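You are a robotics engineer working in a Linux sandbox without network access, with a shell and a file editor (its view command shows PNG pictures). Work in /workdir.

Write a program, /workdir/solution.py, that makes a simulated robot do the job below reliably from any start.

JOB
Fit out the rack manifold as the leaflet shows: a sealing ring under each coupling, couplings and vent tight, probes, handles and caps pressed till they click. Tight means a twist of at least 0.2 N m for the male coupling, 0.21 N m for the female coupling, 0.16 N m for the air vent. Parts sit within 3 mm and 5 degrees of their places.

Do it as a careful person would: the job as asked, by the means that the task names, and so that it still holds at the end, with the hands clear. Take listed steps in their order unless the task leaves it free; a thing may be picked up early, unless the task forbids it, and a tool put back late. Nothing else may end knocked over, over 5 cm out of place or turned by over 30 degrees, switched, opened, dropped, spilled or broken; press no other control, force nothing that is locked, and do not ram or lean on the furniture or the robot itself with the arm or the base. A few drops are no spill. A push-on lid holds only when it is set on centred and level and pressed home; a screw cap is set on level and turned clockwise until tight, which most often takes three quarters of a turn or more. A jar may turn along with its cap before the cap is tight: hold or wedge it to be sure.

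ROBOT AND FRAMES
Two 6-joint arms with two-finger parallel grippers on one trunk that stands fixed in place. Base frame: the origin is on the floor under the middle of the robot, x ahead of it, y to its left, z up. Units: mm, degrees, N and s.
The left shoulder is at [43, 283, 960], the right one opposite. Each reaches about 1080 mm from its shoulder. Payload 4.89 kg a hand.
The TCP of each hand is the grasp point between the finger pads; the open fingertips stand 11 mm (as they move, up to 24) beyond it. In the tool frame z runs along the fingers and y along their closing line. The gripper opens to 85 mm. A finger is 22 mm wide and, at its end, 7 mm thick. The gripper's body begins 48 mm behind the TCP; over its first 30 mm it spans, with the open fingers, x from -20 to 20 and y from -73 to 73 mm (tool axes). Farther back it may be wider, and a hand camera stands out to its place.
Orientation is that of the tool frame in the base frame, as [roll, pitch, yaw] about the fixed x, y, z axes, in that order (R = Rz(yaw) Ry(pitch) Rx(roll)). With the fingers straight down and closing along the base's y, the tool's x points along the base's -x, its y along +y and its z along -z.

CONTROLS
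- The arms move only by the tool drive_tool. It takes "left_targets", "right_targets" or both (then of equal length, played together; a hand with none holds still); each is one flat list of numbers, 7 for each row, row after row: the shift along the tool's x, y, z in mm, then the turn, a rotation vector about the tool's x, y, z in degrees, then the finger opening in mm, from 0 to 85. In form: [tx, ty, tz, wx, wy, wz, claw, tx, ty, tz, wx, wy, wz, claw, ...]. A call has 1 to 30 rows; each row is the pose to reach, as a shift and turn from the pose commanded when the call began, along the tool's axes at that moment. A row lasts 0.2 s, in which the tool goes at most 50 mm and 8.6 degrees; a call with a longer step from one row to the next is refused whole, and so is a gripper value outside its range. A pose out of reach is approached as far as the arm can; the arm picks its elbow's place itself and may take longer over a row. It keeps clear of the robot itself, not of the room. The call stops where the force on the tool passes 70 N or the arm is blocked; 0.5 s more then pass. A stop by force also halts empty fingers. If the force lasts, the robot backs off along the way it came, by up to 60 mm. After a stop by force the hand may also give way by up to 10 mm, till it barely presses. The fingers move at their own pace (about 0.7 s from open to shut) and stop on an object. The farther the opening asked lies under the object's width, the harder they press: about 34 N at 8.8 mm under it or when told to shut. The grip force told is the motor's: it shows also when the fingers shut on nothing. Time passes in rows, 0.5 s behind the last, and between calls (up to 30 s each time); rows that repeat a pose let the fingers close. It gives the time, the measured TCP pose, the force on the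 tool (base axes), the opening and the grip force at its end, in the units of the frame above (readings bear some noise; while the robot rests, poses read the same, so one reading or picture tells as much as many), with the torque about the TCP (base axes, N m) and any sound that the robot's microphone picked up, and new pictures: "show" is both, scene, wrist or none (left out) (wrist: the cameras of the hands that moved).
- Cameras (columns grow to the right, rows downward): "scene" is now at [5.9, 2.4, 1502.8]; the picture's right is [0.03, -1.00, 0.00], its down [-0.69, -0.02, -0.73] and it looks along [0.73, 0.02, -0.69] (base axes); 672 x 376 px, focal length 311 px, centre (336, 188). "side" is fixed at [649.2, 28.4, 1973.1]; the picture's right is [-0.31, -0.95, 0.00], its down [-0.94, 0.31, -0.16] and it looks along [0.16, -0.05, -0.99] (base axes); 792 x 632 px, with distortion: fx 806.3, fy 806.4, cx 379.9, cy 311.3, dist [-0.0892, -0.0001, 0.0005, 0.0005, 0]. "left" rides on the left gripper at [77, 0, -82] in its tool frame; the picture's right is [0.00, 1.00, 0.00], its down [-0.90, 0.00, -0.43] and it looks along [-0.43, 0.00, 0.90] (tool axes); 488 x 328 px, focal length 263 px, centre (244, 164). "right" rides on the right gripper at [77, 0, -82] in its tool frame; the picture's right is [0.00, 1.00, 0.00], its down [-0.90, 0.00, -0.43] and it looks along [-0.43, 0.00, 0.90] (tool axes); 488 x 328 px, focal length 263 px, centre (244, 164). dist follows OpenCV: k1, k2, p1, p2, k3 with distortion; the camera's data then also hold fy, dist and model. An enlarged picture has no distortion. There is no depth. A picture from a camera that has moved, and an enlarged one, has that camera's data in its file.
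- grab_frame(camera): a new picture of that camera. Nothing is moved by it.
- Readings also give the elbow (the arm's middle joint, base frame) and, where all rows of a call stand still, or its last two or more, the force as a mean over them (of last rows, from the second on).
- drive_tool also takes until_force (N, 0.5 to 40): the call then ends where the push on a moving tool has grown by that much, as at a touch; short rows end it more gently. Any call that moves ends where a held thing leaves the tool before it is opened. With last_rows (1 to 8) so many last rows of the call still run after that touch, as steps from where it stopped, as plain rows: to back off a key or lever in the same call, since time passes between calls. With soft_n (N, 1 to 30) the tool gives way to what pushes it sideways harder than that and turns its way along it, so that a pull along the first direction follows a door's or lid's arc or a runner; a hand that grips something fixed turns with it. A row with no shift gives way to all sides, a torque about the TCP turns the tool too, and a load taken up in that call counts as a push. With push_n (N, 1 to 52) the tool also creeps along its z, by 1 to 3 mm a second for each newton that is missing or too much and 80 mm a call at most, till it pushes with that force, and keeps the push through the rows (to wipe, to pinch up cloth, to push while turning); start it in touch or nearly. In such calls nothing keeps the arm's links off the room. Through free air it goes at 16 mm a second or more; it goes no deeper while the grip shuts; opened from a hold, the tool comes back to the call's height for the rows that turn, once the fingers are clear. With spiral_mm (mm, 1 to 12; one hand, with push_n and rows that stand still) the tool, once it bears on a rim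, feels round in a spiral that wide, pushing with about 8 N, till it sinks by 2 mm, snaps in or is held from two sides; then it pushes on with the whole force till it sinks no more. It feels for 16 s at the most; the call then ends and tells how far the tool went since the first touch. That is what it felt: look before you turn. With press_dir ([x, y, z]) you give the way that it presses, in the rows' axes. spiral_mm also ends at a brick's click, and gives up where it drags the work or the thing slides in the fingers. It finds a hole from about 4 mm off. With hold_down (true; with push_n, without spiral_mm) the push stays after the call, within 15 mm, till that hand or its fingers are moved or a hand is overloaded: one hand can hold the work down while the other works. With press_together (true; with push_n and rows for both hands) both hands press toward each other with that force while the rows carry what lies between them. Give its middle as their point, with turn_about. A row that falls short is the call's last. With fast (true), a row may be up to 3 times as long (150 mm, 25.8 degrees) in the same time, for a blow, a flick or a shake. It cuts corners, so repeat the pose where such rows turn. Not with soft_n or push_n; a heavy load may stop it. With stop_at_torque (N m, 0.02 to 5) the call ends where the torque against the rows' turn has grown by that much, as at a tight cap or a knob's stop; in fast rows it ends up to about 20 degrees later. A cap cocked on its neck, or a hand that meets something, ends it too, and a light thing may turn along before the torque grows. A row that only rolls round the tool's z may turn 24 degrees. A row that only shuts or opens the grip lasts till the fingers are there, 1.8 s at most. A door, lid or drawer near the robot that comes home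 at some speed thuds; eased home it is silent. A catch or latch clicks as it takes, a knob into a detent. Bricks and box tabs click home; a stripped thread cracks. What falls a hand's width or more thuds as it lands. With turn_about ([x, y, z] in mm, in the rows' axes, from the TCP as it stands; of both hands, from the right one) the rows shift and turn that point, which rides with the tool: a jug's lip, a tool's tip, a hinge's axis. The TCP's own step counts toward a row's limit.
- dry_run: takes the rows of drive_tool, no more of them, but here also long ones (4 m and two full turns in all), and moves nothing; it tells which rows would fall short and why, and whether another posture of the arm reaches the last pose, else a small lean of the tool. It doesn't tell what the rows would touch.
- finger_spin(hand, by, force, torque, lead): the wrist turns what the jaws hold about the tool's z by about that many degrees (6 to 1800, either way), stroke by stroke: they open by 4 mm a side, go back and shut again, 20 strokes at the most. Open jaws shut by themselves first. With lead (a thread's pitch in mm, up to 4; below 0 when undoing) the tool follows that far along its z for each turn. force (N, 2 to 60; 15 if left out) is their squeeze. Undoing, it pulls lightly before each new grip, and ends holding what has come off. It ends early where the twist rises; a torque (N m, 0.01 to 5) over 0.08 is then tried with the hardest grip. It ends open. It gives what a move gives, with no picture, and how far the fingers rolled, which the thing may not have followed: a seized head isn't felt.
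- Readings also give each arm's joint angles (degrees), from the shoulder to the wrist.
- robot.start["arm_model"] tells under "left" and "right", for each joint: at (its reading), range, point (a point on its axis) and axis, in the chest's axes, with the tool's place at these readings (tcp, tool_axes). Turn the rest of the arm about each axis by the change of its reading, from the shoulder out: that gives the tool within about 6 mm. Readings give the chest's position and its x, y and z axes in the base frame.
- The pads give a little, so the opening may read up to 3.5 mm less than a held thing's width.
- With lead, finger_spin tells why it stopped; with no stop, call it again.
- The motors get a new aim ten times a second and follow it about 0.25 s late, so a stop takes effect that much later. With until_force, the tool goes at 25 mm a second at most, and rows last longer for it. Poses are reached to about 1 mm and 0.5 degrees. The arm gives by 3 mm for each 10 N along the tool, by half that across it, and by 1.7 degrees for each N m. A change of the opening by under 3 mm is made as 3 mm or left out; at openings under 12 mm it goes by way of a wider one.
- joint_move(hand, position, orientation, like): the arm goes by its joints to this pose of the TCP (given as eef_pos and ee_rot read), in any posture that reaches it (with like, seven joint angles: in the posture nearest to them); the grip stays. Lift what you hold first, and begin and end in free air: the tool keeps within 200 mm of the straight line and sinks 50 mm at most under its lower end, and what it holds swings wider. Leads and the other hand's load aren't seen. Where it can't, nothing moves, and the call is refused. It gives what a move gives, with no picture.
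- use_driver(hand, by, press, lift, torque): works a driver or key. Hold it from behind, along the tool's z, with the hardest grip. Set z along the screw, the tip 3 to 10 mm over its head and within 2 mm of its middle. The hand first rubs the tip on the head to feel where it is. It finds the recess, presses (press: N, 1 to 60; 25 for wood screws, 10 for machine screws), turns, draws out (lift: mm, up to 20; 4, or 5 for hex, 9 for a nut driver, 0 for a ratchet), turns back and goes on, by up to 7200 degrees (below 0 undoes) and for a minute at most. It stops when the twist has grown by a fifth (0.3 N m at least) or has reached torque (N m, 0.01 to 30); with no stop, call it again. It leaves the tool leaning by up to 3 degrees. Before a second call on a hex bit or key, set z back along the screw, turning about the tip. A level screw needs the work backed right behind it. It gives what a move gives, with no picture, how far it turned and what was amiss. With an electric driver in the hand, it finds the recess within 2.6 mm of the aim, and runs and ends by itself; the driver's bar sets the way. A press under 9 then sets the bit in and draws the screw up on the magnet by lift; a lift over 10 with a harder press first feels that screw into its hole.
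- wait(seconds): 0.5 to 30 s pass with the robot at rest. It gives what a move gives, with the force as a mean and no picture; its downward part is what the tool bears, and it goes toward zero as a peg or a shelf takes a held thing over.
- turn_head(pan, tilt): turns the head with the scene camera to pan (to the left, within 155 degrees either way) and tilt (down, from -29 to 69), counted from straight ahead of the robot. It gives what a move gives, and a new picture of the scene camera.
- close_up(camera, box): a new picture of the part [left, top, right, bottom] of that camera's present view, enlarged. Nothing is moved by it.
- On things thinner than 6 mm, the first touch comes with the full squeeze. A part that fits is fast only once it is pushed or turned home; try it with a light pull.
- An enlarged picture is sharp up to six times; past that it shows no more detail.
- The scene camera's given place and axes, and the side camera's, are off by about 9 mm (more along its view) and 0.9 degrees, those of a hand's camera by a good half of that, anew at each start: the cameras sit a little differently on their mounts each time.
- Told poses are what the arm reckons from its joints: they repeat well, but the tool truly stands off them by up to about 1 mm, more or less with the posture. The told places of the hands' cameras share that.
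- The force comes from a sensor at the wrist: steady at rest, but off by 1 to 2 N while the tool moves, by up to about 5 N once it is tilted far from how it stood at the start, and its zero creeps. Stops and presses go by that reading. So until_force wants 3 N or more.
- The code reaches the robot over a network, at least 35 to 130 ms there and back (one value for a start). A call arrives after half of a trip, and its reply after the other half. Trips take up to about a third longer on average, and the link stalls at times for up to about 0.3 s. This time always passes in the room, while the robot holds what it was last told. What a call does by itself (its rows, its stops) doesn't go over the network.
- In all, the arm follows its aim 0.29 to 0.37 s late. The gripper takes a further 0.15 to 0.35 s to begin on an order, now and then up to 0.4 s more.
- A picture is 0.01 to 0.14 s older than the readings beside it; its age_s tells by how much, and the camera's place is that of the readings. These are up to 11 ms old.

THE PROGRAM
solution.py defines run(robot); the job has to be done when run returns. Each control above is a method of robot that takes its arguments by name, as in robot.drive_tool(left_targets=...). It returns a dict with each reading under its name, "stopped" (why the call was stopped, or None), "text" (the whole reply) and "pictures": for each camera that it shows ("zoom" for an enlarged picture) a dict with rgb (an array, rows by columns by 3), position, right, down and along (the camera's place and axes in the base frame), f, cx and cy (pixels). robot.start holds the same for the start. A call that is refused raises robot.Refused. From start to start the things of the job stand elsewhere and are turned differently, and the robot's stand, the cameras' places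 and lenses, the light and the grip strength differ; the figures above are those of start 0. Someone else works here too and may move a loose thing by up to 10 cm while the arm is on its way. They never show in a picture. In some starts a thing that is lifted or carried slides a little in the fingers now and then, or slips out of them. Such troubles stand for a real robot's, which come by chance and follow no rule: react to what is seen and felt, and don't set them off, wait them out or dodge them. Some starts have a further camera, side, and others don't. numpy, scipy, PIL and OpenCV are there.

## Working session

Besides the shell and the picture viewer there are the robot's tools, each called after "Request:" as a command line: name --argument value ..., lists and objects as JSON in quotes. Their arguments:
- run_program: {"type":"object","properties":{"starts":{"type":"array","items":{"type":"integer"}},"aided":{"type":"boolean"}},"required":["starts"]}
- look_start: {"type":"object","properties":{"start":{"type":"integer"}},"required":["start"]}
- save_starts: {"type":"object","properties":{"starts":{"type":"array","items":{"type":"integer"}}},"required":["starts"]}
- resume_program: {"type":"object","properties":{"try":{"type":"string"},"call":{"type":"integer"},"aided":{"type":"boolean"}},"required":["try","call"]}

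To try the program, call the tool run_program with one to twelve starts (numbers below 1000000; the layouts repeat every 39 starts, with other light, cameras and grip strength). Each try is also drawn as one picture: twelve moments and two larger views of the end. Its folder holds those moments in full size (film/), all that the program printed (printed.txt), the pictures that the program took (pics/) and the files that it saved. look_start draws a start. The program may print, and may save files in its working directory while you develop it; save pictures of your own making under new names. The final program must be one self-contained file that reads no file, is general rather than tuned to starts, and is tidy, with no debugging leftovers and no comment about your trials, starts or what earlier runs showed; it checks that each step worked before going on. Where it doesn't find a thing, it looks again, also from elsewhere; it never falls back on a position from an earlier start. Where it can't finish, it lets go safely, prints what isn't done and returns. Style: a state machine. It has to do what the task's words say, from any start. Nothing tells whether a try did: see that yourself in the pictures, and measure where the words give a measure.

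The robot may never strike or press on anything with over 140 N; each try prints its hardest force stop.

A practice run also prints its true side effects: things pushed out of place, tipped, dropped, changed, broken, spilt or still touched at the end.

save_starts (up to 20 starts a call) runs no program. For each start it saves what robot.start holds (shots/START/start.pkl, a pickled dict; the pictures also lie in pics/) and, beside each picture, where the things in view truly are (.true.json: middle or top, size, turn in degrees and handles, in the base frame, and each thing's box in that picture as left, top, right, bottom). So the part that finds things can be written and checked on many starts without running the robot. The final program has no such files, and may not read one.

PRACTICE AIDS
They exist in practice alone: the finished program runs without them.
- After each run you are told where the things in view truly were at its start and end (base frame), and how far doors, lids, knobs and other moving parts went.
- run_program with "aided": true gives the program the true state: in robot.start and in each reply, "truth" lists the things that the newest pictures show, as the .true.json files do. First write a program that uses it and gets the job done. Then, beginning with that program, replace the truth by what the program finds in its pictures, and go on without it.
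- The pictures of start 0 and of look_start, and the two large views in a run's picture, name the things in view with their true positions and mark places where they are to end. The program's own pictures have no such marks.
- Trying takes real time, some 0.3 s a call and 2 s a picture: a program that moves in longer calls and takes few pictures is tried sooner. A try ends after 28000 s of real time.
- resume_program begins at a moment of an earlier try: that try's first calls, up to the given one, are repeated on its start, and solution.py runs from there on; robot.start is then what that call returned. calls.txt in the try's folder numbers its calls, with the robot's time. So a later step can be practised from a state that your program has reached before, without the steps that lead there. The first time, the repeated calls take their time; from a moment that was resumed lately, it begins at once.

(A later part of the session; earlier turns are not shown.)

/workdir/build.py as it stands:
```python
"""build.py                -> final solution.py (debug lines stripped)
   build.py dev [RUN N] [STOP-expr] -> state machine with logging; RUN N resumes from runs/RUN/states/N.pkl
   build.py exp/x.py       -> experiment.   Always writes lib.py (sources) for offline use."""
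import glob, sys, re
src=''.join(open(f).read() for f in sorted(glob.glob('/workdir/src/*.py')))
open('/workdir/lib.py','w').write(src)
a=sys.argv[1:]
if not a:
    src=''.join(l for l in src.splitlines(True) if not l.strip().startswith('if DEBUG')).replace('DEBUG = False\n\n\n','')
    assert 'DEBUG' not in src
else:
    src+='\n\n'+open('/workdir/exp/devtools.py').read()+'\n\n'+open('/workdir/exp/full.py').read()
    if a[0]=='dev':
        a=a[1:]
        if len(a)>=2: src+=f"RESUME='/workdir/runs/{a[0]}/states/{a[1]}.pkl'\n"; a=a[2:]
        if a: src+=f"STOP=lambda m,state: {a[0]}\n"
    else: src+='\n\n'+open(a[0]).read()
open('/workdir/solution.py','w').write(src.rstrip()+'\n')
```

```bash
cd /workdir && python3 build.py && python3 -m py_compile solution.py && python3 namecheck.py | cut -c1-300 | head -20; grep -n "DEBUG\|open(\|pickle" solution.py | head; awk 'length>120' solution.py | wc -l; awk '{ if (length>m) m=length } END {print m}' solution.py; wc solution.py; cp -r src exp/src_033
```

```text
unused local at in misses
unused local scale in stand_out
unused local palette in stand_out
unused local light in find_rims
undefined self in top
unused local outline in identify
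unused local margin in identify
unused local colour in take_stock
unused local height in is_reversed
unused local first in swing
unused local last in swing
unused local height in lifted
unused local least in route
unused local out in vantage
unused local band in spot_manifold
unused local colours in leads
unused local penalty in best_pick
unused local touched in set_down
unused local M in bar_grips
unused local poses in bar_grips
42
133
  2808  16790 135882 solution.py
```

```bash
cd /workdir && cat src/n_machine.py
```

```text
# ---------------------------------------------------------------------------
# The state machine
# ---------------------------------------------------------------------------

State = enum.Enum("State", "SPOT_MANIFOLD CALIBRATE SURVEY TAKE_STOCK FEEL_TABLE CHOOSE_JOB SHIFT_MANIFOLD LOCATE SEARCH "
                           "PLAN MOVE_PART FIT CHECK_RING FEEL_PLACE FEEL_SEAT SCREW PRESS CHECK_HOME RECOVER FINISH END")


class Assembly:
    """Each state has a method of its name, which does the state's work and returns the next state."""

    JOB_SETBACKS, JOB_MOVES, JOB_TRIES, ALL_SETBACKS = 12, 24, 3, 40

    def __init__(self, robot):
        self.link, self.world, self.jobs = Link(robot), World(), make_jobs()
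        self.arms = [Arm(self.link, name, self.world) for name in ("left", "right")]
        self.head = Camera(self.link, "scene")
        self.arm, self.job, self.part, self.pick = self.arms[0], None, None, None
        self.findings, self.surveyed, self.levelled, self.trapped = {}, False, False, None
        self.views, self.visited = [], []
        self.setbacks = self.failed_recoveries = 0

    def run(self):
        state = State.SPOT_MANIFOLD
        while state is not State.END:
            if DEBUG: trace(self, state)
            try:
                state = getattr(self, state.name.lower())()
            except Setback as setback:
                state = self.set_back(state, setback)

    def set_back(self, state, setback):
        print(f"Setback: {setback}.")
        if DEBUG: log('SETBACK', state.name, self.job, '|', setback)
        self.setbacks += 1
        self.failed_recoveries = self.failed_recoveries + 1 if state is State.RECOVER else 0
        if self.job:
            self.job.setbacks += 1
        if isinstance(setback, Upset) or (self.job and self.job.setbacks % 3 == 0):
            self.surveyed = False
        return State.RECOVER if self.setbacks < self.ALL_SETBACKS and self.failed_recoveries < 5 else State.FINISH

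    def use(self, arm):
        """Makes this the working arm, with the other one out of its way."""
        for other in self.arms:
            if other is not arm:
                self.arm = other
                other.park()
        self.arm = arm
        return arm

    def nearest_arms(self, point):
        """The arms, the one that is better placed for this point first."""
        return sorted(self.arms, key=lambda arm: arm.span(point) - 40 * (arm is self.arm))

    def fitters(self, job):
        place = self.world.place(job.port)
        return [arm for arm in self.nearest_arms(place) if spare_reach(arm, place) > 8]

    def use_fitter(self, job):
        return self.use(self.arm if self.arm in self.fitters(job) else self.fitters(job)[0])

    def candidates(self, job):
        return [part for part in self.world.loose() if (part.kind, part.colour) == (job.kind, job.colour)]

    def missing(self, job):
        return [part for part in self.candidates(job) if part.pose is None]

    def spots(self):
        """Free spots from which the present job's part can go on to its place."""
        fitters = self.fitters(self.job) if self.job else []
        return free_spots([self.arm] + (fitters[:1] if self.arm not in fitters else []), self.part)

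    def wide_views(self):
        """Views of the table, first from the head turned several ways, then from above by each hand."""
        middle = np.r_[self.world.AREA.mean(0), self.world.level + BAR_TOP]
        yield self.head.close_up(middle, 460)
        for pan, aside in ((20, 300), (-20, -300), (0, 0)):
            self.link.call("turn_head", pan=pan, tilt=45)
            self.head.whole = self.head.picture()
            yield self.head.close_up(middle + aside * EY, 460)
        for arm in self.arms:
            yield self.use(arm).look(middle + 80 * arm.sign * EY, 400, 500)

    def spot_manifold(self):
        """Looks until one view shows the manifold plainly; failing that, the best view counts."""
        for arm in self.arms:
            arm.park()
        results = []
        for view in self.wide_views():
            results.append(spot_manifold(self.world, view))
            if DEBUG: log('  scene score %.2f' % results[-1][1])
            if results[-1][1] > 0.6:
                break
        T, score = max(results, key=lambda result: result[1])
        if score < 0.3:
            raise Setback("the manifold is not in sight")
        self.world.move_manifold(T)
        return State.CALIBRATE if len(self.findings) < 2 else State.SURVEY

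    def calibrate(self):
        for arm in self.arms:
            if arm not in self.findings:
                self.findings[arm] = calibrate(self.use(arm))
        reconcile(self.world, self.findings)
        return State.SURVEY

    def survey(self):
        world = self.world
        if world.fixtures:
            find_manifold(self.use(self.nearest_arms(world.manifold.middle)[0]))
        arms = sorted(self.arms, key=lambda arm: arm is not self.arm)
        self.views, self.visited = [view for arm in arms for view in overview(self.use(arm))], []
        find_fixtures(world, self.views)
        if DEBUG: log('  fixtures', [(f.name, f.pose[:2, 3].round(), round(bearing(f.pose[:3, 0]))) for f in world.fixtures])
        self.surveyed = True
        if self.job:
            self.job.maybe_taken = True
        return State.TAKE_STOCK

    def take_stock(self):
        """Inspects the places where the last wide views show something of a missing part's colour."""
        spots = [spot for spot in leads(self.world, self.views) if all(norm(spot - old) > 25 for old in self.visited)]
        if not spots or len(self.visited) > 30:
            if DEBUG: stock(self)
            return State.CHOOSE_JOB if self.levelled else State.FEEL_TABLE
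        spot = min(spots[:8], key=lambda p: (self.nearest_arms(p)[0] is not self.arm, norm(p - self.arm.aim[:3, 3])))
        self.visited.append(spot)
        inspect(self.use(self.nearest_arms(spot)[0]), spot)
        return State.TAKE_STOCK

    def feel_table(self):
        self.levelled = True
        for arm in sorted(self.arms, key=lambda arm: arm is not self.arm):
            for spot, _ in free_spots([arm], None)[:1]:
                touch_table(self.use(arm), spot)
        return State.CHOOSE_JOB

    def open_jobs(self):
        return [job for job in self.jobs if not job.done and job.setbacks < self.JOB_SETBACKS]

    def choose_job(self):
        self.job = job = next((job for job in self.open_jobs() if job.needs is None or job.needs.done), None)
        if job is None:
            return State.FINISH
        if job.part is None and job.maybe_taken and job.kind not in RINGS and self.missing(job) and self.fitters(job):
            return State.FEEL_PLACE
        lost = [part for part in self.world.loose() if part.pose is None and part.last_seen is not None]
        if lost and job.moves < self.JOB_MOVES / 2:
            self.part, job.moves = lost[0], job.moves + 0.5
            return State.SEARCH
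        if not all(self.fitters(other) for other in self.open_jobs()) and (job.setbacks < 3 or not self.fitters(job)):
            self.trapped = None
            return State.SHIFT_MANIFOLD
        if job.part is None:
            return State.LOCATE
        self.use_fitter(job)
        return State.CHECK_RING if job.kind in RINGS else State.FEEL_SEAT

    def shift_manifold(self):
        """Drags the manifold within the arms' reach and off a trapped part, after clearing the way."""
        world = self.world
        self.count_move()
        drag = plan_drag(self.arms, [job.port for job in self.open_jobs()], self.trapped)
        if DEBUG: log('  drag', drag.shift, 'tilt %.0f' % angle_between(drag.tilt[:3, 2], EZ), drag.arm.name, apply(inverse(world.manifold.pose), drag.grip[:3, 3]), [p.name for p in drag.in_the_way])
        world.reserved = [Thing("manifold", world.manifold.shape, shifted(world.manifold.pose, drag.shift))]
        if state := self.clear_away(drag.in_the_way):
            return state
        self.use(drag.arm)
        drag_manifold(drag)
        world.reserved, self.job.moves = [], self.job.moves - 0.5
        find_manifold(drag.arm)
        if self.trapped:
            self.trapped.failed_closings.clear()
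        return State.CHOOSE_JOB

    def count_move(self):
        self.job.moves += 1
        if self.job.moves > self.JOB_MOVES:
            self.job.setbacks = self.JOB_SETBACKS
            raise Setback(f"the {self.job} does not come any nearer to being fitted")

    def locate(self):
        """Chooses a part for the job and measures how it lies now."""
        job, place = self.job, self.world.place(self.job.port)
        self.part = part = min(self.candidates(job), key=lambda p: math.inf if p.pose is None else norm(p.middle - place))
        if part.pose is None:
            return State.SEARCH
        self.count_move()
        inspect(self.use(self.nearest_arms(part.middle)[0]), part.middle)
        if DEBUG: log('  located', part.name, part.pose is not None and (part.middle, part.pose[:3, 2], round(float(part.quality), 2)))
        return State.CHOOSE_JOB if part.pose is None else State.PLAN

    def search(self):
        """Looks for a missing part: round where it was last, then all over the table, then from other sides."""
        job, place = self.job, self.part.last_seen
        job.searches += 1
        self.views, self.visited = [], []
        if place is not None:
            self.part.last_seen, place = None, np.r_[place[:2], self.world.level]
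            job.searches -= 1
            arm = self.use(self.nearest_arms(place)[0])
            for _ in range(2):
                self.views.append(arm.look(place, 340, 400, [view.eye for view in self.views]))
        elif job.searches % 2:
            return State.SURVEY
        elif job.searches < 5:
            for spot in hiding_places(self.world):
                arm, eyes = self.use(self.nearest_arms(spot)[0]), [spot + 300 * EZ] * (job.searches > 2)
                self.views.append(arm.look(spot, 300, 400, eyes))
        else:
            job.setbacks = self.JOB_SETBACKS
            raise Setback(f"the {self.part.name} is nowhere to be seen")
        return State.TAKE_STOCK

    def plan(self):
        """Fits the part if it lies right for that; else stands it up, lays it in the open, or makes room round it."""
        world, job, part = self.world, self.job, self.part
        off = inverse(world.manifold.pose @ job.seat) @ part.pose
        aside, height = (RING_PLAY, 4.0) if job.kind in RINGS else (3.0, job.depth - 1.2)
        if norm(off[:2, 3]) < aside and abs(off[2, 3]) < height and off[2, 2] > 0.995 and job.tries < self.JOB_TRIES:
            job.part, part.seat = part, job.seat @ off
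            return State.CHOOSE_JOB
        skin = apply(part.pose, part.shape.skin(6.0))
        is_hemmed_in = world.gaps(skin, [world.manifold], 40.0).min() < 30 and skin[:, 2].min() < world.level + 25
        hides_place = norm(off[:2, 3]) < 20 and job.kind not in RINGS
        if not is_hemmed_in or len(part.failed_closings) < 2:
            for arm in self.nearest_arms(part.middle):
                self.pick = plan_fitting(arm, job, part) if arm in self.fitters(job) and not hides_place else None
                if self.pick:
                    self.use(arm)
                    return State.FIT
            if self.choose_move():
                return State.MOVE_PART
        gaps = {other: world.gaps(skin, [other], 60.0).min() for other in world.loose()
                if other is not part and other.pose is not None}
        if state := self.clear_away(sorted((other for other in gaps if gaps[other] < 45), key=gaps.get)):
            return state
        if not is_hemmed_in or part.pose is None:
            raise Setback(f"there is no way to get at the {part.name}")
        self.trapped = part
        return State.SHIFT_MANIFOLD

    def choose_move(self):
        """Finds an arm and a pick for moving the present part to a free spot, upright if it can; tells whether there is one."""
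        working, part = self.arm, self.part
        for as_found, self.arm in itertools.product((False, True), self.nearest_arms(part.middle)):
            spots = self.spots()
            standing = None if as_found or part.kind is PROBE else plan_move(self.arm, part, Rest.STANDING, spots)
            awkward = not standing or standing.cost > 10 + 3 * part.times_laid
            lying = plan_move(self.arm, part, Rest.AS_FOUND if as_found else Rest.LYING, spots) if awkward else None
            if DEBUG: log('  moves', self.arm.name, as_found, standing and round(standing.cost, 1), lying and round(lying.cost, 1))
            self.pick = standing if standing and (not lying or standing.cost < lying.cost + 6) else lying
            if self.pick:
                self.use(self.arm)
                return True
        self.arm = working
        return False

    def clear_away(self, parts):
        """The state that takes the first movable one of these parts to a free spot, or None."""
        for self.part in (part for part in parts if part.pose is not None):
            inspect(self.use(self.nearest_arms(self.part.middle)[0]), self.part.middle)
            if self.part.pose is None:
                return State.CHOOSE_JOB
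            if self.choose_move():
                return State.MOVE_PART
        return None

    def move_part(self):
        take(self.arm, self.part, self.pick)
        set_down(self.arm, self.part, self.pick, self.spots())
        return State.CHOOSE_JOB

    def fit(self):
        """Checks the place and what lies in it, then takes the part there."""
        world, arm, job, part = self.world, self.arm, self.job, self.part
        view = locate_place(arm, job)
        if job.torque and job.needs and find_ring(world, job.needs, view)[1] > RING_PLAY + 1:
            job.needs.done = False
            raise Setback(f"the ring for the {job} is not in its seat")
        if job.kind in RINGS and self.missing(job) and norm(part.middle - world.place(job.port)) > 20:
            if find_ring(world, job, view)[0] is not None:
                job.part = self.missing(job)[0]
                return State.CHECK_RING
        take(arm, part, self.pick)
        job.maybe_taken, self.link.has_clicked = True, False
        insert(arm, job, part)
        job.part, job.tries = part, 0
        part.seat, held = inverse(self.world.manifold.pose) @ arm.pose @ arm.load.pose, arm.load.pose
        if job.torque and norm(held[:2, 3]) < 1.5 and angle_between(held[:3, 2], -EZ) < 2.5:
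            part.pose, arm.load = arm.pose @ held, None
            return State.SCREW
        let_go(arm, part, 2.5 if job.kind in RINGS else 5.0)
        return State.CHECK_RING if job.kind in RINGS else State.FEEL_SEAT

    def give_up_seat(self):
        """From now on the job's part counts as lying loose somewhere near its place."""
        job = self.job
        job.part.lose(self.world.place(job.port))
        job.part, job.maybe_taken = None, False
        raise Setback(f"the {job} does not sit in its place")

    def take_back(self, T):
        """From now on the job's part counts as loose in this pose, to be put in anew."""
        self.count_move()
        self.part, self.job.part = self.job.part, None
        self.part.pose, self.part.seat, self.part.quality = T, None, 0.5

    def accept(self):
        job = self.job
        job.part.seat, job.done, self.link.has_clicked = job.seat, True, False
        self.world.move_manifold(self.world.manifold.pose)
        print(f"Fitted: the {job}.")
        return State.CHOOSE_JOB

    def check_ring(self):
        """A ring that lies on the lip of its port is taken again."""
        job = self.job
        job.tries += 1
        T, offset = find_ring(self.world, job, locate_place(self.arm, job))
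        if T is None:
            self.give_up_seat()
        if offset < RING_PLAY:
            return self.accept()
        self.take_back(shifted(T, (job.depth + 0.5) * EZ))
        return State.PLAN

    def feel_place(self):
        """Feels whether a part that has gone missing sits in the job's place after all."""
        job, part = self.job, self.missing(self.job)[0]
        job.part, job.maybe_taken = part, False
        part.seat, part.pose = job.seat, self.world.manifold.pose @ job.seat
        if touch_top(self.use_fitter(job), job) < ABSENT:
            job.part = None
            part.lose(part.last_seen)
        self.arm.rise(30)
        return State.CHOOSE_JOB

    def feel_seat(self):
        """Touches the part in its place. One that stays on the rim or withstands several tries to fasten it is taken out."""
        arm, job = self.arm, self.job
        proud = touch_top(arm, job)
        if proud > job.depth - 1.2:
            arm.press(10)
            arm.rise(8, 8.0)
            proud = touch_top(arm, job)
        if proud < ABSENT:
            arm.rise(30)
            self.give_up_seat()
        if proud > job.depth - 1.2 or job.tries >= self.JOB_TRIES:
            arm.rise(30)
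            self.take_back(shifted(self.world.manifold.pose @ job.seat, proud * EZ))
            job.tries, job.maybe_taken = 0, True
            return State.MOVE_PART if self.choose_move() else State.CHOOSE_JOB
        if not job.torque:
            return State.PRESS
        arm.rise(15)
        grip_in_place(arm, job, proud)
        return State.SCREW

    def screw(self):
        self.job.tries += 1
        screw_home(self.arm, self.job)
        return State.CHECK_HOME

    def press(self):
        self.job.tries += 1
        press_home(self.arm, self.job)
        self.arm.rise(6, 6.0)
        if not self.link.has_clicked:
            raise Setback(f"the {self.job} has not clicked")
        return State.CHECK_HOME

    def check_home(self):
        """A part that has clicked or got tight must also stand at the right height."""
        proud = touch_top(self.arm, self.job)
        self.arm.rise(30)
        if abs(proud) > 2.3:
            self.link.has_clicked = False
            raise Setback(f"the {self.job} is not down in its place")
        return self.accept()

    def recover(self):
        """Gets the hand free and empty, then takes up the work where it stands."""
        arm = self.arm
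        if arm.load and not still_holds(arm):
            self.part.lose(arm.pose[:3, 3])
            arm.load = None
        if arm.load and self.failed_recoveries > 1:
            abandon(arm, self.part)
        if arm.room([arm.aim], arm.opening, self.world.known(), arm.load) < 15 or norm(arm.force) > 10:
            arm.feel(arm.over(50), 12, 5.0)
        if arm.load:
            set_down(arm, self.part, self.pick, self.spots())
        return State.CHOOSE_JOB if self.surveyed else State.SPOT_MANIFOLD

    def finish(self):
        """Lets go of whatever is held, takes both hands clear and reports."""
        for arm in sorted(self.arms, key=lambda arm: arm is not self.arm):
            try:
                if arm.load:
                    abandon(arm, self.part)
                arm.park()
            except Setback as setback:
                print(f"The {arm.name} arm stays where it is: {setback}.")
        left = [str(job) for job in self.jobs if not job.done]
        print("Not done: " + "; ".join(left) + "." if left else "The manifold is fitted out.")
        return State.END


def run(robot):
    Assembly(robot).run()
```

```bash
cd /workdir && python3 build.py dev && python3 -m py_compile solution.py && tail -25 solution.py | cut -c1-160
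```

```text
    for a,w in zip(m.arms,e['widths']): a.grip_width=w
    if e['hold'] is not None: m.pick=Pick(m.part.kind.holds[e['hold']],None,EZ,0,None,0)
    return State[e['state']]
STOP=None; RESUME=None; RESPOT=False
def run(robot):
    global _KEEP
    d=_pickle.load(open(RESUME,'rb')) if RESUME else None
    robot=Rec(robot,d['n'] if d else 0); _LOG[:]=open('debug.txt','w'),robot; _KEEP=open('keep.pkl','wb')
    m=Assembly(robot)
    if d:
        first=resume(m,d); real=m.spot_manifold
        def once(): m.spot_manifold=real; return first
        m.spot_manifold=once
    import contextlib,io
    try:
        with contextlib.redirect_stdout(io.StringIO()): m.run()
    except SystemExit: pass
    if RESPOT:
        M=m.world.manifold.pose.copy(); m.world.move_manifold(shifted(M,np.array([40.,-50,0])))
        try:
            m.spot_manifold(); log('RESPOT head',untwist(inverse(M)@m.world.manifold.pose))
            find_manifold(m.use(m.nearest_arms(m.world.manifold.middle)[0])); log('RESPOT hand',untwist(inverse(M)@m.world.manifold.pose))
            m.arm.park()
        except Setback as e: log('RESPOT failed',e)
    print('left:',[str(j) for j in m.jobs if not j.done][:3],'setbacks',m.setbacks)
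```

Request:
run_program --starts '[59,61,63,65,66,67,68,70,71,72,73,74]'

```text
start 59: the simulator could not run this start; take another

start 61: the simulator could not run this start; take another

start 63: the simulator could not run this start; take another

start 65: the simulator could not run this start; take another

start 66: the simulator could not run this start; take another

start 67: the simulator could not run this start; take another

start 68: the simulator could not run this start; take another

start 70: the simulator could not run this start; take another

start 71: the simulator could not run this start; take another

start 72: the simulator could not run this start; take another

start 73: the simulator could not run this start; take another

start 74: the simulator could not run this start; take another
```

```bash
cd /workdir && ls -dt runs/* | head -15; df -h /workdir /tmp | cat; du -sh runs 2>/dev/null; free -g | head -2; ps aux --sort=-%mem | head -5 | cut -c1-160; for d in runs/034*; do echo $d; ls -la $d | head; done 2>/dev/null | head -30
```

```text
runs/034_start61
runs/034_start59
runs/034_start73
runs/034_start72
runs/034_start67
runs/034_start74
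runs/034_start71
runs/034_start68
runs/034_start70
runs/034_start63
runs/034_start66
runs/034_start65
runs/033_start51
runs/032_start51
runs/031_start57
Filesystem      Size  Used Avail Use% Mounted on
/dev/vda        252G   10G   72G  13% /
/dev/vda        252G   10G   72G  13% /
8.4G	runs
               total        used        free      shared  buff/cache   available
Mem:               3           0           3           0           0           3
USER       PID %CPU %MEM    VSZ   RSS TTY      STAT START   TIME COMMAND
root         1  0.4  0.3  67436 14560 ?        S<Ll 00:35   6:11 /process_api --firecracker-init --addr 0.0.0.0:2024 --max-ws-buffer-size 32768 --block-local-co
agent      451  0.0  0.1   6424  5444 ?        Ss   00:35   0:00 bash /dev/fd/3
agent    12522  0.0  0.1   7112  4220 ?        R    21:39   0:00 ps aux --sort=-%mem
runs/034_start59
total 904
drwxr-xr-x   5 agent agent   4096 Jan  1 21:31 .
drwxr-xr-x 109 agent agent   4096 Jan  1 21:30 ..
drwxr-xr-x   2 agent agent  20480 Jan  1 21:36 .link
-rw-r--r--   1 agent agent  12975 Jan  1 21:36 debug.txt
-rw-r--r--   1 agent agent  29487 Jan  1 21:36 keep.pkl
-rw-r--r--   1 agent agent 674906 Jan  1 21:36 log.pkl
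drwxr-xr-x   2 agent agent  16384 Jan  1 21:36 pics
-rw-r--r--   1 agent agent      0 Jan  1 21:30 printed.txt
-rw-r--r--   1 agent agent 146446 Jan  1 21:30 solution.py
runs/034_start61
total 860
drwxr-xr-x   5 agent agent   4096 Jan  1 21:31 .
drwxr-xr-x 109 agent agent   4096 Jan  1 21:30 ..
drwxr-xr-x   2 agent agent  20480 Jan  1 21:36 .link
-rw-r--r--   1 agent agent  13444 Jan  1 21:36 debug.txt
-rw-r--r--   1 agent agent  26212 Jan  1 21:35 keep.pkl
-rw-r--r--   1 agent agent 634729 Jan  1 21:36 log.pkl
drwxr-xr-x   2 agent agent  16384 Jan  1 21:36 pics
-rw-r--r--   1 agent agent      0 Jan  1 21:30 printed.txt
-rw-r--r--   1 agent agent 146446 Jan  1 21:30 solution.py
runs/034_start63
total 1004
drwxr-xr-x   5 agent agent   4096 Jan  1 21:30 .
drwxr-xr-x 109 agent agent   4096 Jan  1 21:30 ..
drwxr-xr-x   2 agent agent  24576 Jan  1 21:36 .link
-rw-r--r--   1 agent agent  18811 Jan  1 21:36 debug.txt
-rw-r--r--   1 agent agent  32766 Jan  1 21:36 keep.pkl
-rw-r--r--   1 agent agent 756823 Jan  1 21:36 log.pkl
```

```bash
cd /workdir && for d in runs/034*; do echo "$d $(wc -l < $d/debug.txt) $(stat -c %y $d/debug.txt | cut -c12-19) | $(tail -1 $d/debug.txt | cut -c1-140)"; done; grep -c SETBACK runs/034*/debug.txt | tr '\n' ' '; du -sh runs/030_start42 runs/030_start42/* | cat
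```

```text
runs/034_start59 151 21:36:10 |  404   in hand orange large ring q 0.53 near 0.94 far 0.94 shift 0.8 [0.28 0.22 0.95] axis [0. 0. 0.]
runs/034_start61 158 21:36:07 |  385 LOCATE left red male coupling on the return bar t=490 real=362
runs/034_start63 214 21:36:11 |  454   in hand red male coupling q 0.07 near 0.30 far 0.33 shift 1.4 [-1.08 -0.05 -0.46] axis [0.18 0.11 0.49]
runs/034_start65 169 21:36:01 |  417 SCREW right  t=559 real=394
runs/034_start66 179 21:36:04 |  440 SCREW right  t=562 real=396
runs/034_start67 165 21:36:09 |  390   in hand red male coupling q 0.06 near 0.33 far 0.33 shift 1.7 [-1.12  0.01 -0.46] axis [-0.04  0.05 -0.1 ]
runs/034_start68 146 21:36:10 |  376   in hand red male coupling q 0.63 near 0.71 far 0.71 shift 0.5 [-0.42  0.06 -0.16] axis [-0.    0.34 -0.06]
runs/034_start70 184 21:36:11 |  419   pre-grasp red male coupling q 0.77 seen 1.00 moved 0.2 turn 1.3
runs/034_start71 177 21:36:08 |  387 LOCATE right red male coupling on the return bar t=506 real=380
runs/034_start72 156 21:36:10 |  390 MOVE_PART left  t=501 real=382
runs/034_start73 155 21:36:10 |  390   in hand red male coupling q 0.37 near 0.77 far 0.77 shift 1.6 [-1.88 -0.03  0.2 ] axis [ 0.37 -0.    0.17]
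runs/034_start74 149 21:36:09 |  384 LOCATE right red male coupling on the return bar t=481 real=361
runs/034_start59/debug.txt:0 runs/034_start61/debug.txt:0 runs/034_start63/debug.txt:1 runs/034_start65/debug.txt:0 runs/034_start66/debug.txt:0 runs/034_start67/debug.txt:0 runs/034_start68/debug.txt:0 runs/034_start70/debug.txt:1 runs/034_start71/debug.txt:1 runs/034_start72/debug.txt:0 runs/034_start73/debug.txt:0 runs/034_start74/debug.txt:0 98M	runs/030_start42
```

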